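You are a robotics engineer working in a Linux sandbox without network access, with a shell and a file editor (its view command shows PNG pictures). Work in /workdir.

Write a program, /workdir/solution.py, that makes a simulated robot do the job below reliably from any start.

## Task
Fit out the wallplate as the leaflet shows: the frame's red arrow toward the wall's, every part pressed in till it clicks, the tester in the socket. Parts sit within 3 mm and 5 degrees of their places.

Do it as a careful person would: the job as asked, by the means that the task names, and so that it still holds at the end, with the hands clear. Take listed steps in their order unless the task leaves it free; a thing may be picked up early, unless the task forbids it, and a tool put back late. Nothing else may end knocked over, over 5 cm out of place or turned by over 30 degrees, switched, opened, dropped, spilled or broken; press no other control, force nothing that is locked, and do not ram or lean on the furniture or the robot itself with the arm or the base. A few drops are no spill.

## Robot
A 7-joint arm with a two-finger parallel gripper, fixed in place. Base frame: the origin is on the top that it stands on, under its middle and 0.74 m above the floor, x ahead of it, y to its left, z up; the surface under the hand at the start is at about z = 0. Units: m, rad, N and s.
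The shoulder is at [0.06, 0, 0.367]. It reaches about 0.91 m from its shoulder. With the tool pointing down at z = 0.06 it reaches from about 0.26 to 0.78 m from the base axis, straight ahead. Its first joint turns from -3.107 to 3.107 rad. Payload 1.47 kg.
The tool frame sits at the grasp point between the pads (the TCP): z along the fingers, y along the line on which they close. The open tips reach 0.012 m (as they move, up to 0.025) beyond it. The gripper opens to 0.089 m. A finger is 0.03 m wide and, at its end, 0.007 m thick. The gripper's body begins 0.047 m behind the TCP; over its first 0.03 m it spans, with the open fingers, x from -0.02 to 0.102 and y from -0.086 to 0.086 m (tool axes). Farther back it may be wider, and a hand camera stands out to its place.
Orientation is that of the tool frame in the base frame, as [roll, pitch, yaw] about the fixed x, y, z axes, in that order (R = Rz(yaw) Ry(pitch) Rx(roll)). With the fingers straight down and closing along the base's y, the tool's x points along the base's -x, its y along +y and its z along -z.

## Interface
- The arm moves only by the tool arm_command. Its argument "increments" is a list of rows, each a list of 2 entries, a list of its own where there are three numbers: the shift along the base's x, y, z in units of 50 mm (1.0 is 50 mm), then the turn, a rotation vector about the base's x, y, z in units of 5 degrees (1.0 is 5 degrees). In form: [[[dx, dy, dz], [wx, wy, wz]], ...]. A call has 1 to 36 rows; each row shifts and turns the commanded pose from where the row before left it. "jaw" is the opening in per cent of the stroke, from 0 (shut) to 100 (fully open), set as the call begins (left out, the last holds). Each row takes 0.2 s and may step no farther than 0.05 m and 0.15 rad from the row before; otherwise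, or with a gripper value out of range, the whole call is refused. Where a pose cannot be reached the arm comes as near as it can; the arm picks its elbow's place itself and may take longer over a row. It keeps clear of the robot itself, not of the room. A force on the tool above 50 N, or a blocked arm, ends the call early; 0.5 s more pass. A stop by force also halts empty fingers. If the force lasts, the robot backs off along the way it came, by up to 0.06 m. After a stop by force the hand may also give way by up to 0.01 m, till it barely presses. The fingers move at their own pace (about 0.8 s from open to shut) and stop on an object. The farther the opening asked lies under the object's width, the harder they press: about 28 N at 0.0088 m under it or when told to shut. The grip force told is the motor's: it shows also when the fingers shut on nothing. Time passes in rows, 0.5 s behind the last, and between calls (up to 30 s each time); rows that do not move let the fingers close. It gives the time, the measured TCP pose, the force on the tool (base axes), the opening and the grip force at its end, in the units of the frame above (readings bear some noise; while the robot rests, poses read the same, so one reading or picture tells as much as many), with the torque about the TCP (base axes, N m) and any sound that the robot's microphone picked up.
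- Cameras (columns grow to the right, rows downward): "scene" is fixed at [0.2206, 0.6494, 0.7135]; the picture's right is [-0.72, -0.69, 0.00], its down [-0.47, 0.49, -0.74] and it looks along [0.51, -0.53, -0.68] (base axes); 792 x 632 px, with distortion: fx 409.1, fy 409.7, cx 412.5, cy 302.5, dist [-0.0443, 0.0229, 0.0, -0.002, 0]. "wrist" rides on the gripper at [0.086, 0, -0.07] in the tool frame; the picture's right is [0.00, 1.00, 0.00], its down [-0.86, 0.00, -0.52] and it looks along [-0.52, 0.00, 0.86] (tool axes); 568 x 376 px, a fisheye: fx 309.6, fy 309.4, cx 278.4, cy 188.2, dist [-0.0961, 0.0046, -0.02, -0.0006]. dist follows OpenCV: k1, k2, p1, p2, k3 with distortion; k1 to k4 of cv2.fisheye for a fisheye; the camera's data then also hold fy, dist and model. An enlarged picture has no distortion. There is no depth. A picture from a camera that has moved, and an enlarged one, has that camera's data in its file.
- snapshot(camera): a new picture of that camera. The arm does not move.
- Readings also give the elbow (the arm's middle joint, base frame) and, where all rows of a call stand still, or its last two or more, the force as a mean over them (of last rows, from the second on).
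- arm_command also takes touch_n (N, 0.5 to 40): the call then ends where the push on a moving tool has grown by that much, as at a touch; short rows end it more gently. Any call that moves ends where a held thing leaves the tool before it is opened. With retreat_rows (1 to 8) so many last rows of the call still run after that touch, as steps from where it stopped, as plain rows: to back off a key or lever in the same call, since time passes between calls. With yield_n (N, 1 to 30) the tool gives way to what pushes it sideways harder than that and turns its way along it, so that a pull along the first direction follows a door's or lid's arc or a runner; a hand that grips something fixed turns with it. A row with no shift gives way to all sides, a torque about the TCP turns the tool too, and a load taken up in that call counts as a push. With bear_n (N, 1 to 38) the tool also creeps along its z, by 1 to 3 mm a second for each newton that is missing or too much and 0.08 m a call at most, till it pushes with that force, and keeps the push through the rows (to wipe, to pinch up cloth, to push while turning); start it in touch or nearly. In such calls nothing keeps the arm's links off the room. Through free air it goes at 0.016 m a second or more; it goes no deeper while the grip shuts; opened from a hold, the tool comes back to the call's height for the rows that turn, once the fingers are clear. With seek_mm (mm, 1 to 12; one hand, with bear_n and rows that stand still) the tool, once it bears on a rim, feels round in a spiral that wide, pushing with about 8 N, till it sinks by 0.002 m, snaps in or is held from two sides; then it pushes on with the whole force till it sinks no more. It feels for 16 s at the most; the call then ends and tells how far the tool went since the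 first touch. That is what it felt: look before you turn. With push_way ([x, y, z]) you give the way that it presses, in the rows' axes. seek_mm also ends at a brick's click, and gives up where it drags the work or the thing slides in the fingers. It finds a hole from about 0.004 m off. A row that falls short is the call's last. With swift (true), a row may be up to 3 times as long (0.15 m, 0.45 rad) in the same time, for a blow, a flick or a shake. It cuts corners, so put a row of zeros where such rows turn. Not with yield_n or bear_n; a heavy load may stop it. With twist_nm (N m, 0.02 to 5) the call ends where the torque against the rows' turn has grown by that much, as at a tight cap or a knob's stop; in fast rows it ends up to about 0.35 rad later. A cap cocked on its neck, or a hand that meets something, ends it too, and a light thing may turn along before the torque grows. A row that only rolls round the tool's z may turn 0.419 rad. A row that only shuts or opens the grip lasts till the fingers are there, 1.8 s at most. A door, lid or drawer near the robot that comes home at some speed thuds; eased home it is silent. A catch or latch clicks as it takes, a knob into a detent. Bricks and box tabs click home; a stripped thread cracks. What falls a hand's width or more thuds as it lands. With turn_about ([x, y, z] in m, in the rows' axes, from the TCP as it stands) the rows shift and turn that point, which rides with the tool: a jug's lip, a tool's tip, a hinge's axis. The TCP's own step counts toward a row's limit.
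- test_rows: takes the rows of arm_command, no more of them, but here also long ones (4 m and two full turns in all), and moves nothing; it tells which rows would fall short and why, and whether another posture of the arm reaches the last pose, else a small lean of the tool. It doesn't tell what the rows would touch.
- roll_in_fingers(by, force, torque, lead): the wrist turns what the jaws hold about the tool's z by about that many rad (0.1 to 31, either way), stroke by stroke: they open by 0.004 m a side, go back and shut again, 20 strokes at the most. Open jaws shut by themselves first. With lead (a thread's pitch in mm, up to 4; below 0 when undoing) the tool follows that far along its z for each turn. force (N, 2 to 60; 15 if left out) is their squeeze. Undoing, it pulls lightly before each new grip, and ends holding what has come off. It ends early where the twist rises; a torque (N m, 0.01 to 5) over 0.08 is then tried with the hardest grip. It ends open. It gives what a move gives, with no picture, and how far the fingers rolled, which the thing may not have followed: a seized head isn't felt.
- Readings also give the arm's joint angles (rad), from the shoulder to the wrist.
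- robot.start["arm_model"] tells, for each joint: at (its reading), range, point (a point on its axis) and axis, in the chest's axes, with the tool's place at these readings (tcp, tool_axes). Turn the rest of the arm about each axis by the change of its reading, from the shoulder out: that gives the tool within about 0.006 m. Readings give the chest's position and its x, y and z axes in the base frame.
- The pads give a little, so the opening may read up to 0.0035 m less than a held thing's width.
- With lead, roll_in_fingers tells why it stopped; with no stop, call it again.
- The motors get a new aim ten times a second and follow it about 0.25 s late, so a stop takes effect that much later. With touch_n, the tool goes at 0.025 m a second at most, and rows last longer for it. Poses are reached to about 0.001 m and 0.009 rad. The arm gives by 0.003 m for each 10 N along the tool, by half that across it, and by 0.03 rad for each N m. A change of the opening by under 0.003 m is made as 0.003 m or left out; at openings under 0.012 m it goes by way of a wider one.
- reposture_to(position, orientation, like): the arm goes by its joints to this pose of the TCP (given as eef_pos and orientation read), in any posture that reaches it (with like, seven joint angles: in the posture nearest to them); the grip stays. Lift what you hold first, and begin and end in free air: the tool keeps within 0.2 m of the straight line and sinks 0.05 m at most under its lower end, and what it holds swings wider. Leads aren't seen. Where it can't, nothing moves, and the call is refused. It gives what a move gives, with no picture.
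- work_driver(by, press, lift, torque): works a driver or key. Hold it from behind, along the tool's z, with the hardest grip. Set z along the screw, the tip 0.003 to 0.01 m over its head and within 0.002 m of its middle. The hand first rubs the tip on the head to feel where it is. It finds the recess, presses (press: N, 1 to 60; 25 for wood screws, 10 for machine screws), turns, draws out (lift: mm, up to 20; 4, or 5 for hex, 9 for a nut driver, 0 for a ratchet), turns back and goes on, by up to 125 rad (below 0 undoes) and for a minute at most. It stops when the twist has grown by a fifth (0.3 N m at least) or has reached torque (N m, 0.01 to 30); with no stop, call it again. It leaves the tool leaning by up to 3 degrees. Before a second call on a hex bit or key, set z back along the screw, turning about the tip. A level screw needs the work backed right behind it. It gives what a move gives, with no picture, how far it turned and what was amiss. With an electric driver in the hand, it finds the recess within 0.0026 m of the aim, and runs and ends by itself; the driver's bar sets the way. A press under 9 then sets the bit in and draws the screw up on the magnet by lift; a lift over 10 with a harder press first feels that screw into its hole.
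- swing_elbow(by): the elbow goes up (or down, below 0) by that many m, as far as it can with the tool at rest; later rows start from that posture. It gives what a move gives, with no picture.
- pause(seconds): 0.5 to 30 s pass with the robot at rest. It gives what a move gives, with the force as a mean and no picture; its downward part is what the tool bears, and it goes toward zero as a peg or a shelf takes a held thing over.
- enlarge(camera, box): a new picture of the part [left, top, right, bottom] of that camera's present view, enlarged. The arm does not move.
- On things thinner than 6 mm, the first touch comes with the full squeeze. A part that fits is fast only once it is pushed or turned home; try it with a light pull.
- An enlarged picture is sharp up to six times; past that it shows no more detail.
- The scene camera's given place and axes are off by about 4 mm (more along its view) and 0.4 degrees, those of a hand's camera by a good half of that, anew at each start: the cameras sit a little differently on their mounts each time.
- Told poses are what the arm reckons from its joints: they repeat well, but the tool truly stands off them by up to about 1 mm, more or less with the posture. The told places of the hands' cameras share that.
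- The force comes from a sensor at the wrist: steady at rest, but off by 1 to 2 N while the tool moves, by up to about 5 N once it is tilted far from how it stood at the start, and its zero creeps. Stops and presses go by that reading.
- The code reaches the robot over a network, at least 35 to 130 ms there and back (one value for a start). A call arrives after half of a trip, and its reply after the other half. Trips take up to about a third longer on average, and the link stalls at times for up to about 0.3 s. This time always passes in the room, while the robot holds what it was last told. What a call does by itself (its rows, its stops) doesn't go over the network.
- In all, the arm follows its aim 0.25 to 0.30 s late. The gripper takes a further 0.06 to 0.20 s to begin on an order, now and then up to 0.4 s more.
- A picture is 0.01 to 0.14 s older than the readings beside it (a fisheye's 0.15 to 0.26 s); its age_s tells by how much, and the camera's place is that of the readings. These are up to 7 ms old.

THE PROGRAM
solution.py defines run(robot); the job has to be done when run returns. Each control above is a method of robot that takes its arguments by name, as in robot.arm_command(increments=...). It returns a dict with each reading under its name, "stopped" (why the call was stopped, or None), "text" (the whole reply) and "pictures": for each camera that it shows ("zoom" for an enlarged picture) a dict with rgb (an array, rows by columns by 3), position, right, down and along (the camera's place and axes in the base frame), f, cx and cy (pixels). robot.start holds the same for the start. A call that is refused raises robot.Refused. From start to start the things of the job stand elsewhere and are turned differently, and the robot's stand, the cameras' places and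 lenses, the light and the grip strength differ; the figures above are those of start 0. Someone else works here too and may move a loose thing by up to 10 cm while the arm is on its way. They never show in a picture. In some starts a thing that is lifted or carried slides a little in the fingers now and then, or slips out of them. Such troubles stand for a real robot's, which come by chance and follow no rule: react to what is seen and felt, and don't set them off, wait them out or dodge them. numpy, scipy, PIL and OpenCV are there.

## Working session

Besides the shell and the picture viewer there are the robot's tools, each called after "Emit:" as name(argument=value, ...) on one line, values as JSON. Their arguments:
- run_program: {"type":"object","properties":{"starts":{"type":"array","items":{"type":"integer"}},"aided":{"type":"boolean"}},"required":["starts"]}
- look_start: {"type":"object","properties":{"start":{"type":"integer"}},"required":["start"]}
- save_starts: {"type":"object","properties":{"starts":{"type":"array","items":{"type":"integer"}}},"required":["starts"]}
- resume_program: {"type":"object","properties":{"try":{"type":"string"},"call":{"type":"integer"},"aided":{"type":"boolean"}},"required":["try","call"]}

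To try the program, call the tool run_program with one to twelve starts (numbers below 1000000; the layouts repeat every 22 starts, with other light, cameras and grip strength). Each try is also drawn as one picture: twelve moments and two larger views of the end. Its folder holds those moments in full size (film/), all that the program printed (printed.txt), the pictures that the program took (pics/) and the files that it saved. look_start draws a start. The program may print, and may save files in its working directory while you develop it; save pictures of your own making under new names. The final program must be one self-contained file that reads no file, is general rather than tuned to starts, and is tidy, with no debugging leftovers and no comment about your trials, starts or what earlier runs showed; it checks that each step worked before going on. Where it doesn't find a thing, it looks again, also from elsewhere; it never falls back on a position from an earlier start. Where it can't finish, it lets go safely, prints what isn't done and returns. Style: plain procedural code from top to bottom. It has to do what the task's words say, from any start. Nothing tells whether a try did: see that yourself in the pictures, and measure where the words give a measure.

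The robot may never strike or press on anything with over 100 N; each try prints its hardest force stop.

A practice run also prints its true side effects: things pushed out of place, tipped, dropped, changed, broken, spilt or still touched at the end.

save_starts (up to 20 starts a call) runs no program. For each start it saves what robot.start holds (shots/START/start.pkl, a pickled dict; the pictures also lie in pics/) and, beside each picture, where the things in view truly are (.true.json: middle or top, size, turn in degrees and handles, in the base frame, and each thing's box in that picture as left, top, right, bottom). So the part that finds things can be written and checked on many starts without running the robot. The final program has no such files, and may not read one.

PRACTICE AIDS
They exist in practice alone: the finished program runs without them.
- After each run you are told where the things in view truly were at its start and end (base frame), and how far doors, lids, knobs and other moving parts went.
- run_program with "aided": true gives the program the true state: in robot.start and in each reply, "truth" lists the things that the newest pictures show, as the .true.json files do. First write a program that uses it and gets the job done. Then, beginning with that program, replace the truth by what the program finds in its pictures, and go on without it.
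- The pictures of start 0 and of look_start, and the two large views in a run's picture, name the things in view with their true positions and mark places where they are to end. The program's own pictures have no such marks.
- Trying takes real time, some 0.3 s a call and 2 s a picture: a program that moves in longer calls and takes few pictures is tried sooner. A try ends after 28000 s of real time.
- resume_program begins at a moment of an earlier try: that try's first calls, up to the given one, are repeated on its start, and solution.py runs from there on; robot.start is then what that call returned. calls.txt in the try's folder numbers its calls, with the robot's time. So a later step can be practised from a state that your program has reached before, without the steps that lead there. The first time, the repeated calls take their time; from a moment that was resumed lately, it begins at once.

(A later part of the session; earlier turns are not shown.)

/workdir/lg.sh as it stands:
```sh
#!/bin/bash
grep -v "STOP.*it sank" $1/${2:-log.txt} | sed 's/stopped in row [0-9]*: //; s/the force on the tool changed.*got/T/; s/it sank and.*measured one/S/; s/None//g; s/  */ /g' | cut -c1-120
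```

Emit:
run_program(starts=[62,65,66,68,70,71,73,74,75,76,82,83])

```text
start 62: the program ran to its end; ended at 1570 s after 985 calls; force stops 0; side effects: none; picture: runs/026_start62/film.png
truly, at the start (base frame, m): grey support frame middle [0.476, 0.387, 0.006], turned 89.0 degrees; white switch module middle [0.36, 0.22, 0.011], turned 47.0 degrees; white switch module middle [0.285, -0.192, 0.011], turned 162.0 degrees; blue dimmer module middle [0.23, 0.153, 0.012], turned -38.0 degrees; yellow bell push module middle [0.596, 0.266, 0.011], turned -132.0 degrees; black aerial module middle [0.613, 0.138, 0.012], turned 11.0 degrees; red socket module middle [0.271, 0.283, 0.011], turned 24.0 degrees; white cover plate middle [0.331, -0.047, 0.006], turned -31.0 degrees; white dimmer knob middle [0.278, 0.072, 0.008], turned 25.0 degrees; orange socket tester middle [0.164, 0.05, 0.011], turned -40.0 degrees
truly, at the end (base frame, m): grey support frame middle [0.424, 0.113, 0.049], turned -135.0 degrees; white switch module middle [0.407, 0.096, 0.048], turned 45.0 degrees; white switch module middle [0.459, 0.113, 0.048], turned 46.0 degrees; blue dimmer module middle [0.424, 0.078, 0.054], turned 45.0 degrees; yellow bell push module middle [0.442, 0.131, 0.049], turned -136.0 degrees; black aerial module middle [0.425, 0.148, 0.053], turned 45.0 degrees; red socket module middle [0.389, 0.113, 0.048], turned -135.0 degrees; white cover plate middle [0.424, 0.113, 0.058], turned 45.0 degrees; white dimmer knob middle [0.424, 0.078, 0.073], turned 61.0 degrees; orange socket tester middle [0.389, 0.113, 0.069], turned -135.0 degrees; leaflet middle [0.673, -0.02, 0.133], turned -133.0 degrees; pressure gauge middle [0.131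, -0.187, 0.023], turned -135.0 degrees
Trouble with the knob part: the knob part is no longer where it was. @ 677
Trouble with the knob part: the knob part is no longer where it was. @ 791
The wallplate is fitted out. @ 984
END call 985 t 1570 cpu 158 @ 985

start 65: the program ran to its end; ended at 1332 s after 810 calls; force stops 0; side effects: none; picture: runs/026_start65/film.png
truly, at the start (base frame, m): grey support frame middle [0.238, -0.689, 0.006], turned -77.0 degrees; white switch module middle [0.353, -0.608, 0.011], turned 105.0 degrees; white switch module middle [0.296, -0.223, 0.011], turned 104.0 degrees; blue dimmer module middle [0.2, -0.324, 0.012], turned 65.0 degrees; yellow bell push module middle [0.502, -0.584, 0.011], turned -18.0 degrees; black aerial module middle [0.404, -0.524, 0.012], turned 27.0 degrees; red socket module middle [0.26, -0.42, 0.011], turned -180.0 degrees; white cover plate middle [-0.018, -0.409, 0.006], turned 141.0 degrees; white dimmer knob middle [0.057, -0.19, 0.008], turned 147.0 degrees; orange socket tester middle [0.125, -0.287, 0.011], turned 12.0 degrees
truly, at the end (base frame, m): white switch module middle [0.184, -0.53, 0.048], turned -45.0 degrees; white switch module middle [0.166, -0.477, 0.048], turned -44.0 degrees; blue dimmer module middle [0.149, -0.494, 0.054], turned -45.0 degrees; yellow bell push module middle [0.202, -0.513, 0.049], turned -45.0 degrees; black aerial module middle [0.219, -0.495, 0.053], turned -45.0 degrees; red socket module middle [0.184, -0.46, 0.048], turned 134.0 degrees; white cover plate middle [0.184, -0.495, 0.058], turned 134.0 degrees; white dimmer knob middle [0.149, -0.494, 0.073], turned 150.0 degrees; orange socket tester middle [0.184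, -0.46, 0.069], turned 134.0 degrees; leaflet middle [-0.035, -0.693, 0.133], turned 134.0 degrees; pressure gauge middle [-0.117, -0.202, 0.023], turned 135.0 degrees
Trouble with the red part: the red part slipped out of the fingers. @ 340
Trouble with the red part: the red part slipped out of the fingers. @ 425
The wallplate is fitted out. @ 809
END call 810 t 1332 cpu 151 @ 810

start 66: the program ran to its end; ended at 1149 s after 708 calls; force stops 0; side effects: none; picture: runs/026_start66/film.png
truly, at the start (base frame, m): grey support frame middle [0.365, 0.366, 0.006], turned 55.0 degrees; white switch module middle [0.636, 0.323, 0.011], turned 151.0 degrees; white switch module middle [0.276, 0.04, 0.011], turned -78.0 degrees; blue dimmer module middle [0.567, 0.091, 0.012], turned -8.0 degrees; yellow bell push module middle [0.678, 0.219, 0.011], turned 82.0 degrees; black aerial module middle [0.539, 0.566, 0.012], turned -22.0 degrees; red socket module middle [0.328, 0.244, 0.011], turned 116.0 degrees; white cover plate middle [0.384, -0.144, 0.006], turned -81.0 degrees; white dimmer knob middle [0.376, 0.048, 0.008], turned 77.0 degrees; orange socket tester middle [0.277, 0.179, 0.011], turned -176.0 degrees; leaflet middle [0.709, -0.02, 0.133], turned -137.0 degrees; blue adaptor middle [0.255, -0.184, 0.021], turned -135.0 degrees; pressure gauge middle [0.202, -0.117, 0.023], turned -135.0 degrees; long brown pipe middle [0.202, -0.237, 0.043], turned -135.0 degrees
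truly, at the end (base frame, m): white switch module middle [0.53, 0.185, 0.048], turned 45.0 degrees; white switch module middle [0.477, 0.166, 0.048], turned 45.0 degrees; blue dimmer module middle [0.495, 0.149, 0.054], turned 45.0 degrees; yellow bell push module middle [0.512, 0.202, 0.049], turned 46.0 degrees; black aerial module middle [0.495, 0.219, 0.053], turned 45.0 degrees; red socket module middle [0.46, 0.183, 0.048], turned -135.0 degrees; white cover plate middle [0.495, 0.184, 0.058], turned 45.0 degrees; white dimmer knob middle [0.495, 0.149, 0.073], turned 70.0 degrees; orange socket tester middle [0.46, 0.183, 0.069], turned -135.0 degrees; leaflet middle [0.709, -0.02, 0.133], turned -137.0 degrees; pressure gauge middle [0.202, -0.117, 0.023], turned -135.0 degrees
Trouble with the yellow part: the fingers did not close on the yellow part as they should. @ 178
The wallplate is fitted out. @ 707
END call 708 t 1149 cpu 110 @ 708

start 68: the program ran to its end; ended at 1553 s after 989 calls; force stops 0; side effects: none; picture: runs/026_start68/film.png
truly, at the start (base frame, m): grey support frame middle [0.62, 0.236, 0.006], turned -12.0 degrees; white switch module middle [0.288, 0.211, 0.011], turned 81.0 degrees; white switch module middle [0.248, 0.255, 0.011], turned 49.0 degrees; blue dimmer module middle [0.368, -0.045, 0.012], turned 27.0 degrees; yellow bell push module middle [0.518, 0.387, 0.011], turned 101.0 degrees; black aerial module middle [0.529, 0.035, 0.012], turned -105.0 degrees; red socket module middle [0.333, 0.348, 0.011], turned -138.0 degrees; white cover plate middle [0.303, -0.149, 0.006], turned 48.0 degrees; white dimmer knob middle [0.206, 0.109, 0.008], turned 27.0 degrees; orange socket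 tester middle [0.258, -0.016, 0.011], turned -173.0 degrees
truly, at the end (base frame, m): grey support frame middle [0.424, 0.113, 0.049], turned -135.0 degrees; white switch module middle [0.407, 0.096, 0.048], turned 45.0 degrees; white switch module middle [0.459, 0.114, 0.048], turned -135.0 degrees; blue dimmer module middle [0.424, 0.078, 0.054], turned 44.0 degrees; yellow bell push module middle [0.442, 0.131, 0.049], turned 45.0 degrees; black aerial module middle [0.424, 0.148, 0.053], turned -135.0 degrees; red socket module middle [0.389, 0.113, 0.048], turned -135.0 degrees; white cover plate middle [0.424, 0.113, 0.058], turned 46.0 degrees; white dimmer knob middle [0.424, 0.078, 0.073], turned 156.0 degrees; orange socket tester middle [0.389, 0.113, 0.069], turned -135.0 degrees; leaflet middle [0.644, -0.079, 0.133], turned -132.0 degrees; pressure gauge middle [0.131, -0.187, 0.023], turned -135.0 degrees
Trouble with the yellow part: the yellow part slipped out of the fingers. @ 221
Trouble with the red part: the red part slipped out of the fingers. @ 445
Trouble with the blue part: the blue part slipped out of the fingers. @ 649
Trouble with the blue part: the blue part slipped out of the fingers. @ 725
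The wallplate is fitted out. @ 988
END call 989 t 1552 cpu 169 @ 989

start 70: the program ran to its end; ended at 5973 s after 3717 calls; force stops 0; side effects: none; picture: runs/026_start70/film.png
truly, at the start (base frame, m): grey support frame middle [0.69, 0.291, 0.006], turned -127.0 degrees; white switch module middle [0.645, 0.087, 0.011], turned 177.0 degrees; white switch module middle [0.389, -0.072, 0.011], turned 85.0 degrees; blue dimmer module middle [0.456, -0.032, 0.012], turned -84.0 degrees; yellow bell push module middle [0.818, 0.312, 0.011], turned 54.0 degrees; black aerial module middle [0.584, 0.444, 0.012], turned 114.0 degrees; red socket module middle [0.493, 0.362, 0.011], turned -27.0 degrees; white cover plate middle [0.387, 0.314, 0.006], turned -37.0 degrees; white dimmer knob middle [0.416, 0.025, 0.008], turned 22.0 degrees; orange socket tester middle [0.32, 0.137, 0.011], turned 22.0 degrees; leaflet middle [0.751, -0.048, 0.133], turned -135.0 degrees
truly, at the end (base frame, m): grey support frame middle [0.53, 0.149, 0.049], turned -135.0 degrees; white switch module middle [0.565, 0.149, 0.048], turned 45.0 degrees; white switch module middle [0.513, 0.131, 0.048], turned 45.0 degrees; blue dimmer module middle [1.016, 0.098, 0.012], turned -77.0 degrees; white cover plate middle [0.387, 0.314, 0.006], turned -37.0 degrees; white dimmer knob middle [0.416, 0.025, 0.008], turned 22.0 degrees; orange socket tester middle [0.32, 0.137, 0.011], turned 22.0 degrees; blue adaptor middle [0.29, -0.219, 0.021], turned -135.0 degrees; pressure gauge middle [0.237, -0.152, 0.023], turned -135.0 degrees; long brown pipe middle [0.237, -0.272, 0.043], turned -135.0 degrees; short brown pipe middle [0.184, -0.219, 0.026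], turned -135.0 degrees; white test cap middle [0.163, -0.099, 0.013], turned -135.0 degrees; orange strainer washer middle [0.134, -0.17, 0.008], turned -135.0 degrees; black union gasket middle [0.05, -0.198, 0.006], turned -135.0 degrees; leaflet middle [0.24, -0.558, 0.133], turned -135.0 degrees; brown union tail middle [-0.007, -0.255, 0.018], turned -135.0 degrees
truly, parts that move: lift cradle slides from 0 (shut) to 900 (open) mm: -0 at the start, -0 to -0 on the way, -0 at the end
Trouble with the white part: the fingers did not close on the white part as they should. @ 297
Trouble with the blue part: the blue part slipped out of the fingers. @ 626
Trouble with the blue part: the blue part was not found. @ 823
Trouble with the blue part: the blue part was not found. @ 1108
Trouble with the blue part: the blue part was not found. @ 1439
Trouble with the blue part: the blue part was not found. @ 1732
Trouble with the blue part: the blue part was not found. @ 2097
Trouble with the blue part: the blue part was not found. @ 2453
Trouble with the blue part: the blue part was not found. @ 2847
Trouble with the blue part: the blue part was not found. @ 3271
Trouble with the blue part: the blue part was not found. @ 3716
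Stopped: the blue part did not click home. Not fitted: blue, cover, tester, knob @ 3716
END call 3717 t 5973 cpu 1202 @ 3717

start 71: the program ran to its end; ended at 1088 s after 707 calls; force stops 0; side effects: none; picture: runs/026_start71/film.png
truly, at the start (base frame, m): grey support frame middle [0.694, 0.255, 0.006], turned -54.0 degrees; white switch module middle [0.6, 0.37, 0.011], turned 167.0 degrees; white switch module middle [0.419, 0.237, 0.011], turned -13.0 degrees; blue dimmer module middle [0.192, 0.18, 0.012], turned -5.0 degrees; yellow bell push module middle [0.519, 0.255, 0.011], turned 141.0 degrees; black aerial module middle [0.483, 0.432, 0.012], turned -166.0 degrees; red socket module middle [0.557, 0.496, 0.011], turned -83.0 degrees; white cover plate middle [0.387, -0.107, 0.006], turned -41.0 degrees; white dimmer knob middle [0.607, 0.015, 0.008], turned 97.0 degrees; orange socket tester middle [0.314, -0.018, 0.011], turned -16.0 degrees
truly, at the end (base frame, m): grey support frame middle [0.495, 0.113, 0.049], turned -135.0 degrees; white switch module middle [0.53, 0.114, 0.048], turned 45.0 degrees; white switch module middle [0.477, 0.096, 0.048], turned 45.0 degrees; blue dimmer module middle [0.495, 0.078, 0.054], turned 45.0 degrees; yellow bell push module middle [0.513, 0.131, 0.049], turned 45.0 degrees; black aerial module middle [0.495, 0.148, 0.053], turned -135.0 degrees; red socket module middle [0.46, 0.113, 0.048], turned -135.0 degrees; white cover plate middle [0.495, 0.113, 0.058], turned 45.0 degrees; white dimmer knob middle [0.495, 0.078, 0.073], turned 56.0 degrees; orange socket tester middle [0.46, 0.113, 0.069], turned -135.0 degrees; leaflet middle [0.668, -0.14, 0.133],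 turned -135.0 degrees; pressure gauge middle [0.202, -0.187, 0.023], turned -135.0 degrees
The wallplate is fitted out. @ 706
END call 707 t 1088 cpu 100 @ 707

start 73: the program ran to its end; ended at 1104 s after 670 calls; force stops 0; side effects: none; picture: runs/026_start73/film.png
truly, at the start (base frame, m): grey support frame middle [0.684, 0.297, 0.006], turned -141.0 degrees; white switch module middle [0.534, 0.557, 0.011], turned -163.0 degrees; white switch module middle [0.287, 0.128, 0.011], turned -98.0 degrees; blue dimmer module middle [0.357, 0.233, 0.012], turned -128.0 degrees; yellow bell push module middle [0.663, 0.43, 0.011], turned 133.0 degrees; black aerial module middle [0.547, 0.442, 0.012], turned -129.0 degrees; red socket module middle [0.651, 0.135, 0.011], turned 0.0 degrees; white cover plate middle [0.409, -0.026, 0.006], turned -110.0 degrees; white dimmer knob middle [0.358, -0.158, 0.008], turned 180.0 degrees; orange socket tester middle [0.421, 0.302, 0.011], turned 127.0 degrees; pressure gauge middle [0.202, -0.117, 0.023], turned -135.0 degrees; white test cap middle [0.127, -0.064, 0.013], turned -135.0 degrees; blue adaptor middle [0.255, -0.184, 0.021], turned -135.0 degrees; leaflet middle [0.703, -0.024, 0.133], turned -135.0 degrees; short brown pipe middle [0.149, -0.184, 0.026], turned -135.0 degrees
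truly, at the end (base frame, m): white switch module middle [0.53, 0.184, 0.048], turned -135.0 degrees; white switch module middle [0.477, 0.166, 0.048], turned 45.0 degrees; blue dimmer module middle [0.494, 0.149, 0.054], turned 45.0 degrees; yellow bell push module middle [0.513, 0.202, 0.049], turned -135.0 degrees; black aerial module middle [0.495, 0.219, 0.053], turned -135.0 degrees; red socket module middle [0.46, 0.184, 0.048], turned -135.0 degrees; white cover plate middle [0.495, 0.184, 0.058], turned 45.0 degrees; white dimmer knob middle [0.494, 0.149, 0.073], turned -141.0 degrees; orange socket tester middle [0.46, 0.184, 0.069], turned -135.0 degrees; leaflet middle [0.703, -0.024, 0.133], turned -135.0 degrees; pressure gauge middle [0.202, -0.117, 0.023], turned -135.0 degrees
The wallplate is fitted out. @ 669
END call 670 t 1104 cpu 95 @ 670

start 74: the program ran to its end; ended at 3030 s after 1996 calls; force stops 0; side effects: none; picture: runs/026_start74/film.png
truly, at the start (base frame, m): grey support frame middle [0.774, 0.251, 0.006], turned -49.0 degrees; white switch module middle [0.742, 0.373, 0.011], turned 167.0 degrees; white switch module middle [0.508, 0.037, 0.011], turned -29.0 degrees; blue dimmer module middle [0.45, 0.317, 0.012], turned -53.0 degrees; yellow bell push module middle [0.644, 0.289, 0.011], turned -52.0 degrees; black aerial module middle [0.641, 0.386, 0.012], turned -60.0 degrees; red socket module middle [0.406, 0.376, 0.011], turned 108.0 degrees; white cover plate middle [0.402, -0.079, 0.006], turned 146.0 degrees; white dimmer knob middle [0.387, 0.094, 0.008], turned -75.0 degrees; orange socket tester middle [0.38, 0.213, 0.011], turned -59.0 degrees; pressure gauge middle [0.272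, -0.117, 0.023], turned -135.0 degrees; leaflet middle [0.791, -0.002, 0.133], turned -136.0 degrees; blue adaptor middle [0.325, -0.184, 0.021], turned -135.0 degrees; white test cap middle [0.198, -0.064, 0.013], turned -135.0 degrees
truly, at the end (base frame, m): white switch module middle [0.548, 0.166, 0.048], turned -135.0 degrees; white switch module middle [0.601, 0.184, 0.048], turned 45.0 degrees; blue dimmer module middle [0.565, 0.149, 0.054], turned 45.0 degrees; yellow bell push module middle [0.583, 0.202, 0.049], turned 45.0 degrees; black aerial module middle [0.566, 0.219, 0.053], turned 45.0 degrees; red socket module middle [0.531, 0.184, 0.048], turned -135.0 degrees; white cover plate middle [0.566, 0.184, 0.058], turned 45.0 degrees; white dimmer knob middle [0.565, 0.149, 0.073], turned -68.0 degrees; orange socket tester middle [0.531, 0.184, 0.069], turned -135.0 degrees; leaflet middle [0.791, -0.002, 0.133], turned -136.0 degrees; pressure gauge middle [0.272, -0.117, 0.023], turned -135.0 degrees
Trouble with the black part: the black part slipped out of the fingers. @ 209
Trouble with the yellow part: the yellow part slipped out of the fingers. @ 356
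Trouble with the yellow part: the yellow part slipped out of the fingers. @ 425
Trouble with the yellow part: the yellow part could not be turned to fit. @ 648
Trouble with the yellow part: the fingers did not close on the yellow part as they should. @ 720
Trouble with the cover part: the cover part slipped out of the fingers. @ 1378
Trouble with the cover part: the cover part was not found. @ 1535
Trouble with the cover part: the cover part was not found. @ 1770
The wallplate is fitted out. @ 1995
END call 1996 t 3030 cpu 435 @ 1996

start 75: the program ran to its end; ended at 4617 s after 2385 calls; force stops 3, the hardest at 50 N; side effects: none; picture: runs/026_start75/film.png
truly, at the start (base frame, m): grey support frame middle [0.359, 0.228, 0.006], turned -18.0 degrees; white switch module middle [0.547, 0.426, 0.011], turned 83.0 degrees; white switch module middle [0.571, 0.031, 0.011], turned 147.0 degrees; blue dimmer module middle [0.274, 0.106, 0.012], turned 89.0 degrees; yellow bell push module middle [0.621, 0.244, 0.011], turned 129.0 degrees; black aerial module middle [0.698, 0.207, 0.012], turned -168.0 degrees; red socket module middle [0.668, 0.082, 0.011], turned 11.0 degrees; white cover plate middle [0.374, -0.156, 0.006], turned -48.0 degrees; white dimmer knob middle [0.565, -0.048, 0.008], turned 51.0 degrees; orange socket tester middle [0.399, -0.009, 0.011], turned -122.0 degrees; leaflet middle [0.703, -0.094, 0.133], turned -135.0 degrees
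truly, at the end (base frame, m): grey support frame middle [0.495, 0.113, 0.049], turned -135.0 degrees; white switch module middle [0.53, 0.114, 0.048], turned 45.0 degrees; white switch module middle [0.478, 0.095, 0.048], turned 45.0 degrees; blue dimmer module middle [0.494, 0.078, 0.054], turned 45.0 degrees; yellow bell push module middle [0.513, 0.131, 0.049], turned 45.0 degrees; black aerial module middle [0.495, 0.148, 0.053], turned 46.0 degrees; red socket module middle [0.46, 0.113, 0.048], turned -135.0 degrees; white cover plate middle [0.495, 0.113, 0.058], turned 46.0 degrees; white dimmer knob middle [0.565, -0.048, 0.008], turned 51.0 degrees; orange socket tester middle [0.235, 0.135, 0.011], turned 26.0 degrees; leaflet middle [0.703, -0.094, 0.133], turned -135.0 degrees
Trouble with the white part: the fingers did not close on the white part as they should. @ 306
Trouble with the tester part: the arm was stopped on its way. @ 755
Stopped: the tester part did not click home. Not fitted: tester, knob @ 2384
END call 2385 t 4617 cpu 200 @ 2385

start 76: the program ran to its end; ended at 1074 s after 676 calls; force stops 0; side effects: none; picture: runs/026_start76/film.png
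truly, at the start (base frame, m): grey support frame middle [0.591, -0.333, 0.006], turned -158.0 degrees; white switch module middle [0.643, -0.067, 0.011], turned -161.0 degrees; white switch module middle [0.197, -0.146, 0.011], turned -140.0 degrees; blue dimmer module middle [0.347, -0.391, 0.012], turned 99.0 degrees; yellow bell push module middle [0.707, -0.399, 0.011], turned 20.0 degrees; black aerial module middle [0.467, -0.16, 0.012], turned 22.0 degrees; red socket module middle [0.314, -0.116, 0.011], turned 54.0 degrees; white cover plate middle [0.114, -0.379, 0.006], turned 86.0 degrees; white dimmer knob middle [0.235, -0.279, 0.008], turned 83.0 degrees; orange socket tester middle [0.413, -0.062, 0.011], turned -4.0 degrees
truly, at the end (base frame, m): grey support frame middle [0.38, -0.27, 0.049], turned -180.0 degrees; white switch module middle [0.355, -0.27, 0.048], turned 180.0 degrees; white switch module middle [0.405, -0.294, 0.048], turned 0.0 degrees; blue dimmer module middle [0.355, -0.295, 0.054], turned 0.0 degrees; yellow bell push module middle [0.405, -0.27, 0.049], turned 0.0 degrees; black aerial module middle [0.405, -0.246, 0.053], turned 0.0 degrees; red socket module middle [0.355, -0.246, 0.048], turned -180.0 degrees; white cover plate middle [0.38, -0.27, 0.058], turned 180.0 degrees; white dimmer knob middle [0.355, -0.295, 0.073], turned 133.0 degrees; orange socket tester middle [0.355, -0.246, 0.069], turned -180.0 degrees; leaflet middle [0.409, -0.546, 0.133], turned 178.0 degrees; pressure gauge middle [-0.04, -0.275, 0.023], turned 180.0 degrees; blue adaptor middle [-0.05, -0.36, 0.021], turned 180.0 degrees
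The wallplate is fitted out. @ 675
END call 676 t 1074 cpu 91 @ 676

start 82: the program ran to its end; ended at 1249 s after 782 calls; force stops 0; side effects: none; picture: runs/026_start82/film.png
truly, at the start (base frame, m): grey support frame middle [0.686, 0.26, 0.006], turned 119.0 degrees; white switch module middle [0.582, 0.402, 0.011], turned 87.0 degrees; white switch module middle [0.563, -0.003, 0.011], turned 31.0 degrees; blue dimmer module middle [0.375, 0.206, 0.012], turned 163.0 degrees; yellow bell push module middle [0.635, 0.07, 0.011], turned 76.0 degrees; black aerial module middle [0.484, 0.362, 0.012], turned 45.0 degrees; red socket module middle [0.774, 0.333, 0.011], turned 42.0 degrees; white cover plate middle [0.385, -0.117, 0.006], turned 40.0 degrees; white dimmer knob middle [0.294, 0.098, 0.008], turned 32.0 degrees; orange socket tester middle [0.332, 0.27, 0.011], turned 155.0 degrees; blue adaptor middle [0.29, -0.219, 0.021], turned -135.0 degrees; pressure gauge middle [0.237, -0.152, 0.023], turned -135.0 degrees; long brown pipe middle [0.237, -0.272, 0.043], turned -135.0 degrees; short brown pipe middle [0.184, -0.219, 0.026], turned -135.0 degrees; white test cap middle [0.163, -0.099, 0.013], turned -135.0 degrees; orange strainer washer middle [0.134, -0.17, 0.008], turned -135.0 degrees
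truly, at the end (base frame, m): grey support frame middle [0.53, 0.149, 0.049], turned -135.0 degrees; white switch module middle [0.513, 0.131, 0.048], turned 45.0 degrees; white switch module middle [0.565, 0.149, 0.048], turned 45.0 degrees; blue dimmer module middle [0.53, 0.114, 0.054], turned 45.0 degrees; yellow bell push module middle [0.548, 0.166, 0.049], turned -135.0 degrees; black aerial module middle [0.531, 0.184, 0.053], turned 46.0 degrees; red socket module middle [0.495, 0.148, 0.048], turned -134.0 degrees; white cover plate middle [0.53, 0.149, 0.058], turned 45.0 degrees; white dimmer knob middle [0.53, 0.114, 0.073], turned 37.0 degrees; orange socket tester middle [0.495, 0.148, 0.069], turned -134.0 degrees; leaflet middle [0.739, -0.047, 0.133], turned -135.0 degrees; pressure gauge middle [0.237, -0.152, 0.023], turned -135.0 degrees
Trouble with the white part: the white part slipped out of the fingers. @ 276
The wallplate is fitted out. @ 781
END call 782 t 1249 cpu 125 @ 782

start 83: the program ran to its end; ended at 1211 s after 747 calls; force stops 0; side effects: none; picture: runs/026_start83/film.png
truly, at the start (base frame, m): grey support frame middle [0.703, 0.21, 0.006], turned -71.0 degrees; white switch module middle [0.722, 0.365, 0.011], turned 120.0 degrees; white switch module middle [0.408, 0.095, 0.011], turned 15.0 degrees; blue dimmer module middle [0.227, 0.082, 0.012], turned -177.0 degrees; yellow bell push module middle [0.808, 0.271, 0.011], turned 109.0 degrees; black aerial module middle [0.609, 0.281, 0.012], turned -114.0 degrees; red socket module middle [0.41, 0.375, 0.011], turned 15.0 degrees; white cover plate middle [0.471, -0.154, 0.006], turned -110.0 degrees; white dimmer knob middle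 [0.392, 0.19, 0.008], turned 64.0 degrees; orange socket tester middle [0.604, 0.055, 0.011], turned 63.0 degrees; pressure gauge middle [0.237, -0.152, 0.023], turned -135.0 degrees; white test cap middle [0.163, -0.099, 0.013], turned -135.0 degrees; blue adaptor middle [0.29, -0.219, 0.021], turned -135.0 degrees
truly, at the end (base frame, m): grey support frame middle [0.53, 0.149, 0.049], turned -136.0 degrees; white switch module middle [0.565, 0.149, 0.048], turned 45.0 degrees; white switch module middle [0.512, 0.131, 0.048], turned 44.0 degrees; blue dimmer module middle [0.529, 0.114, 0.054], turned 45.0 degrees; yellow bell push module middle [0.548, 0.166, 0.049], turned 45.0 degrees; black aerial module middle [0.531, 0.184, 0.053], turned 44.0 degrees; red socket module middle [0.495, 0.149, 0.048], turned -135.0 degrees; white cover plate middle [0.53, 0.149, 0.058], turned -136.0 degrees; white dimmer knob middle [0.529, 0.114, 0.073], turned -16.0 degrees; orange socket tester middle [0.495, 0.149, 0.069], turned -135.0 degrees; leaflet middle [0.789, 0.011, 0.133], turned -136.0 degrees; pressure gauge middle [0.237, -0.152, 0.023], turned -135.0 degrees
Trouble with the blue part: the blue part slipped out of the fingers. @ 489
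The wallplate is fitted out. @ 746
END call 747 t 1211 cpu 120 @ 747
```

```bash
cd /workdir
./lg.sh runs/026_start75 | sed -n '/STEP 8/,$p' | head -60; echo; ./lg.sh runs/026_start70 | sed -n '/STEP 6/,$p' | head -24; sed -n 612,628p runs/026_start70/calls.txt | tr '\n' ';'
```

```text
STEP 8 tester call 648 t 1064 cpu 123
 identify tester tester 0.65 [409. -15.4 11.1] [ 50. -93. -93.] 1
 margin 7
 margin 7
 margin 28
 cost 2.4
 move False 2.4 lean 15 15 gap 48 [ 400. -243. 11.]
 last 0.67 [0.1 0.3 0. ]
 picked 38.1 of 38 [ 0.5 -0.6 0.3] bias [0.3 0.2 0.7] [ 0.1 -0.5 0.4] 0.85
 hold 0.8 [-0.6 -0.2 0.8] [-0. 1. 0.1]
 set [-0.8 -0.2 -1.1]
 identify tester tester 0.87 [ 399.2 -243.7 11.1] [ 1. 127. 127.] 1
 margin 31
 cost 4.2
 move True 4.2 lean 55 35 gap 54 [460. 113. 55.]
 last 0.84 [ 0. 0.2 -0. ]
 picked 38.1 of 38 [0.7 0.1 0.1] bias [-0.9 -0.3 1.2] [ 0.4 0. -0.6] 0.82
 hold 0.83 [-0.7 -0.3 1.1] [-0.2 1.2 0.2]
 touch [ 0. -0.4 16.5]
 push 8 [25.4 -5.6 57.4] 0
 eased [-0.2 -0.4 15. ]
 down 15.4
 push 20 [ 21.4 -22.3 87.4] 0
 push 20 [ 21.2 -28.2 76.9] 0
 push 30 [ 19. -31.5 66.1] 0
 push 38 [ 16.1 -33.4 61.1] 0
 HEARD 724 arm_command pop, pop, pop, pop
 STOP 726 arm_command the held thing left the tool; the commanded pose is now the measured one
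 down 2.3
 HEARD 733 arm_command snap, snap
 push 20 [-0.9 1.2 21.6] 2
 STOP 734 arm_command the held thing left the tool; the commanded pose is now the measured one
 HEARD 734 arm_command pop
 down 0.0
 push 20 [22.9 30.3 35.6] 0
 push 20 [24.4 29.4 35.7] 0
 push 30 [20.6 29.6 35.5] 0
 push 38 [20.2 29.6 35.4] 0
 STOP 749 arm_command the held thing left the tool; the commanded pose is now the measured one
 STOP 755 reposture_to the force on the tool passed its limit at 50 N (the readings are from after the stop); the comman
Trouble with the tester part: the arm was stopped on its way.
 survey 8
 strange [0.542]
 identify tester tester 0.54 [463.6 107.5 66.9] [ -6. 27. -133.] 4
 margin 20
 margin 41
 down 15.7
 push 20 [ 21.1 -23.3 87.1] 0
 push 20 [ 22.2 -22.1 87.3] 0
 push 30 [ 20.5 -21.7 87.3] 0
 push 38 [ 20.1 -21.6 86.7] 0
 down 0.0
 push 20 [-0.9 0.9 24.3] 1
 STOP 831 arm_command the held thing left the tool; the commanded pose is now the measured one
 down 0.3
 push 20 [21.3 30. 35.5] 0
 push 20 [22.3 29.1 35.3] 0
 push 30 [21.6 29.1 35.7] 0
 push 38 [21.6 29.1 35.7] 0
 STOP 846 arm_command the held thing left the tool; the commanded pose is now the measured one

STEP 6 blue call 559 t 936 cpu 99
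 identify blue blue 0.84 [454.5 -32.2 11.8] [ 69. -62. -67.] 1
 cost 0.9
 move False 0.9 lean 15 15 gap 62.9 [ 439. -153. 12.]
 last 0.97 [ 0.1 0.2 -0. ]
 picked 46.9 of 46.9 [-0.7 0. 0.7] bias [-0.3 -0.1 1.3] [-0.1 1.2 0.1] 0.97
 hold 0.99 [-0.7 0.1 0.3] [-0.1 -0.3 -0.3]
 set [ 0.7 0. -0.3]
 identify blue blue 0.9 [ 440.3 -154.2 11.8] [ 28. -106. -114.] 1
 cost 3.3
 move False 3.3 lean 45 40 gap 62.9 [ 420. -222. 22.]
 last 0.87 [ 0.2 -0.2 -0. ]
 picked 46.9 of 46.9 [ 0.3 -0.7 0.3] bias [-0.7 -0.2 0.8] [-0.1 -4. 0.2] 0.87
 hold 0.98 [-0.7 0.4 0.3] [ 0. 2.4 -0. ]
 set [-0.1 0.2 0.3]
 identify blue blue 0.94 [ 419.5 -222.2 22. ] [ 0. 0. 150.] 1
 cost 0.8
 move True 0.8 lean 0 0 gap 58 [530. 114. 55.]
 last 0.87 [ 0.4 0.1 -0. ]
 picked 42.0 of 42 [-0.5 -0.4 -0.6] bias [-1.4 -0.2 2. ] [-0.1 1. 0.4] 0.97
 STOP 626 reposture_to the held thing left the tool; the commanded pose is now the measured one
Trouble with the blue part: the blue part slipped out of the fingers.
 survey 8
 strange [0.061 0.049]
612 1025.0 s reposture_to;613 1026.1 s pause;614 1026.2 s enlarge;615 1029.2 s arm_command;616 1031.0 s reposture_to;617 1032.7 s reposture_to;618 1033.8 s pause;619 1034.0 s enlarge;620 1037.7 s arm_command;621 1040.2 s arm_command;622 1041.3 s pause;623 1041.4 s enlarge;624 1042.9 s arm_command;625 1045.1 s reposture_to;626 1046.6 s reposture_to;627 1048.3 s arm_command;628 1050.9 s arm_command;
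```

```bash
cd /workdir && ./lg.sh runs/026_start74 | sed -n '/STEP 2/,/STEP 3/p' | grep -v "strange\| 0\.0 \[" | cut -c1-100 | sed -n '12,75p'; echo; ./lg.sh runs/026_start74 | sed -n '/STEP 7/,/STEP 8/p' | grep -v "strange \[\]\| 0\.0 \[" | head -40; echo;  ./lg.sh runs/026_start62 | sed -n '/STEP 9/,$p' | grep -v "strange\| 0\.0 \[" | head -40
```

```text
 last 0.98 [-0.1 -0.2 -0. ]
 picked 46.7 of 46.9 [0.2 0. 0.5] bias [-0. -0.2 1. ] [ 0. -0.3 0. ] 0.99
 hold 0.99 [-1.9 -0.5 0.8] [-0.1 -0.1 -0.1]
 set [ 0.3 -0.8 0.7]
 identify yellow yellow 0.63 [ 529. -180.9 22. ] [ -0. 0. 120.] 1
 cost 0.8
 move True 0.8 lean 0 0 gap 58 [583. 202. 55.]
 last 0.87 [-0.1 -0.1 -0. ]
 picked 42.1 of 42 [ 0.2 0.2 -0.6] bias [-1.3 -0.7 2.1] [-0. 1.1 0.2] 0.99
 STOP 356 reposture_to the held thing left the tool; the commanded pose is now the measured one
 HEARD 356 reposture_to thud
Trouble with the yellow part: the yellow part slipped out of the fingers.
 survey 8
 identify yellow yellow 0.74 [467.8 434.3 11.8] [50. 87. 94.] 1
 cost 1.9
 move False 1.9 lean 0 0 gap 62.9 [530. 407. 12.]
 last 0.97 [ 0.3 0.4 -0. ]
 picked 46.7 of 46.9 [-0.3 -0.5 -0.8] bias [-1. -0.2 1.7] [-0.1 -0.7 -0.1] 0.99
 STOP 425 arm_command the held thing left the tool; the commanded pose is now the measured one
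Trouble with the yellow part: the yellow part slipped out of the fingers.
 survey 8
 identify yellow yellow 0.8 [491.4 448.3 9.9] [ -88. -157. 0.] 1
 cost 8.2
 move False -0.3 lean 0 0 gap [514. 409. 10.]
 down [0.4 0.4 0.5]
 dragged [-0.9 1. 0.5]
 identify yellow yellow 0.77 [512.8 410.6 9.9] [ -89. -157. 0.] 1
 cost 0.6
 move False 0.6 lean 0 0 gap 62.9 [522. 410. 10.]
 last 0.96 [ 0.1 0.3 -0. ]
 picked 46.7 of 46.9 [-0. -0.3 -0.7] bias [-1. -0.4 1.2] [-0.4 -0.9 0.5] 0.99
 hold 0.97 [-0.5 0. -0. ] [-0.2 -0.8 -0.1]
 set [-0.6 -0.2 0.1]
 identify yellow yellow 0.73 [522.3 410.1 9.9] [ -89. -156. 0.] 1
 cost 1.4
 move False 1.4 lean 15 15 gap 62.9 [523. 410. 10.]
 last 0.98 [-0.5 -0.1 -0. ]
 picked 46.7 of 46.9 [-0.3 0.6 0.2] bias [-0.5 -0.6 1.1] [-0.3 0.4 0.2] 0.98
 hold 0.95 [-0. 0.5 0.2] [ 0.1 -1.2 -0.2]
 set [ 0.5 0.7 -0. ]
 identify yellow yellow 0.75 [522.5 411.2 9.9] [180. 1. -0.] 1
 cost 2.4
 move False 2.4 lean 0 0 gap 62.9 [315. 318. 10.]
 last 0.98 [-0.2 -0.3 -0. ]
 picked 46.7 of 46.9 [0.6 0.3 0.2] bias [-1. -0.3 1.1] [ 0.1 -0.9 0. ] 0.96
 hold 0.95 [-0.1 0.4 -0.1] [-0. -0.6 0.2]
 set [0.5 0.2 0.2]
 identify yellow yellow 0.78 [315.3 317.8 9.9] [ -46. -174. 0.] 1
 cost 5.1
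 move False 5.1 lean 55 43 gap 39.6 [318. 312. 23.]
 last 0.98 [ 0.8 -0.4 -0. ]
 picked 23.7 of 23.6 [ 0.2 0.7 -0.5] bias [-1.1 -0.4 0.3] [-0.2 -1.3 -0.5] 0.78
 hold 0.93 [-1.5 0.2 0.6] [ 0.3 0.5 -0.1]
 set [-0.6 -0. -0.7]
 identify yellow yellow 0.65 [316.8 313.9 23.2] [ 43. 74. -49.] 1
 cost 2.4
 move False 2.4 lean 30 30 gap 39.6 [312. 312. 23.]
 last 0.86 [ 0. -0.8 -0. ]
 picked 23.7 of 23.6 [ 0.5 -0.2 0.7] bias [ 0.3 -0.2 0.6] [-0.3 -0.9 -0.2] 0.87
 hold 0.92 [-0.1 -0.2 0.3] [-0.2 -1.8 0.7]
 set [ 0. 0.8 -0. ]
 identify yellow yellow 0.63 [313.4 315.3 23.2] [ 84. 48. -96.] 1
 cost 4.6
 move False 4.6 lean 45 37 gap 39.6 [315. 318. 22.]

STEP 7 cover call 1358 t 2108 cpu 310
 identify cover cover 0.87 [402. -79.3 11. ] [ -0. 0. 145.] 1
 cost 1.7
 move True 1.7 lean 0 0 gap 22.2 [566. 184. 64.]
 last 0.82 [ 0.4 -0.2 -0. ]
 picked 6.0 of 6.2 [ 0.9 -0.1 -0.1] bias [ 0.1 -0.7 0.6] [ 0.3 -0.2 0.1] 0.79
 hold 0.44 [ 1.4 0.2 -0.3] [-0.7 -1. 0.1]
Trouble with the cover part: the cover part slipped out of the fingers.
 STOP 1379 arm_command the held thing left the tool; the commanded pose is now the measured one
 survey 8
 identify cover cover 0.1 [ 756.2 -190.5 11. ] [ 0. 0. 27.] 1
 strange [0.097]
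 identify cover cover 0.15 [872.7 131.8 53.8] [ -7. -16. -39.] 4
 identify cover cover 0.1 [876.5 150. 39.9] [ 9. 39. 146.] 4
 strange [0.078]
 identify cover cover 0.13 [657.5 -81.5 43.4] [ 0. -12. -47.] 4
 identify cover cover 0.09 [639. -64.6 26.8] [-15. -34. -48.] 4
Trouble with the cover part: the cover part was not found.
 survey 8
 identify cover cover 0.06 [ 777. -189.9 11. ] [-0. 0. 37.] 1
 identify cover cover 0.06 [ 776.9 -189.9 11. ] [-0. 0. 37.] 2
 strange [0.102]
 identify cover cover 0.16 [862.7 138.5 60.5] [-10. -31. -39.] 4
 identify cover cover 0.11 [893.8 159.8 26.5] [ -5. -46. -122.] 4
 strange [0.07]
 identify cover cover 0.18 [654.3 -73. 33.9] [ 19. -35. -134.] 4
 identify cover cover 0.07 [633.1 -62.5 53.7] [ -9. -33. -30.] 4
Trouble with the cover part: the cover part was not found.
 survey 8
 identify cover cover 0.55 [561.8 180.3 69.4] [ -1. -0. -134.] 4
 cost 6.8
 move False 6.8 lean 1 0 gap 13.2 [425. 380. 11.]
 last 0.73 [-0.2 -0.3 -0. ]
 picked 6.0 of 6.2 [-1.1 -0.5 -0.1] bias [-0.4 -0.2 0.4] [-0.2 -0.4 0.4] 0.74
 hold 0.68 [ 0.7 -0.2 0. ] [-0.1 0.1 -0. ]
 set [-0.1 -0.5 -0.4]
 identify cover cover 0.85 [425.3 379.7 11. ] [ 0. -0. 90.] 1
 cost 1.0
 move True 1.0 lean 0 0 gap 22.2 [566. 184. 64.]
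 last 0.78 [-0.1 0.2 -0. ]

STEP 9 knob call 663 t 1107 cpu 96
 identify knob knob 0.93 [276.2 71. 0.1] [-0. -0. -8.] 1
 margin 30
 cost 2.1
 move True 2.1 lean 15 15 gap 30 [423. 77. 65.]
 identify knob knob 0.24 [278.1 70.9 0.1] [-0. -0. -3.] 1
Trouble with the knob part: the knob part is no longer where it was.
 survey 8
 identify knob knob 0.12 [550.5 4.2 57.6] [ 51. -92. -93.] 4
 rims [([462.5, 120.0], 0.98), ([450.0, 105.0], 0.96), ([400.0, 87.5], 0.83), ([465.0, 47.5], 0.81)]
 faint 0.57 [469.8 124.6 69.4] [ 84. -37. -37.]
 faint 0.67 [456.8 102.1 69.4] [ 40. -98. -103.]
 margin 0
 margin 31
 cost 2.7
 move False 2.7 lean 0 0 gap 36 [410. 322. 11.]
 last 0.26 [-1.6 0.3 0. ]
Trouble with the knob part: the knob part is no longer where it was.
 survey 8
 identify knob knob 0.11 [514.4 18.9 103.5] [ 11. -22. -176.] 4
 rims [([450.0, 107.5], 0.99), ([465.0, 122.5], 0.98), ([400.0, 87.5], 0.84), ([415.0, 102.5], 0.84)]
 faint 0.57 [445.6 107.7 74. ] [81. 32. 35.]
 faint 0.45 [472.6 128.6 71.1] [ 87. -37. -36.]
 faint 0.59 [395.7 82.9 68.5] [ 41. 97. 103.]
 identify knob knob 0.86 [277.1 73. 0.1] [-0. -0. 8.] 1
 margin 31
 cost 3.3
 move True 3.3 lean 15 15 gap 36 [423. 77. 65.]
 last 0.88 [-0.5 -0.7 -0. ]
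 picked 19.5 of 20 [ 0.2 1.7 -0.2] bias [-1.5 0.7 0.7] [ 0. -0.8 0. ] 0.94
 hold 0.94 [-0.3 0.2 1.2] [-0.1 0.8 -0. ]
 touch [ 0.4 -0.1 0.5]
 push 20 [22. 22.6 42.3] 1
 eased [ 0.1 -0.2 -1.1]
The wallplate is fitted out.
END call 985 t 1570 cpu 158
```

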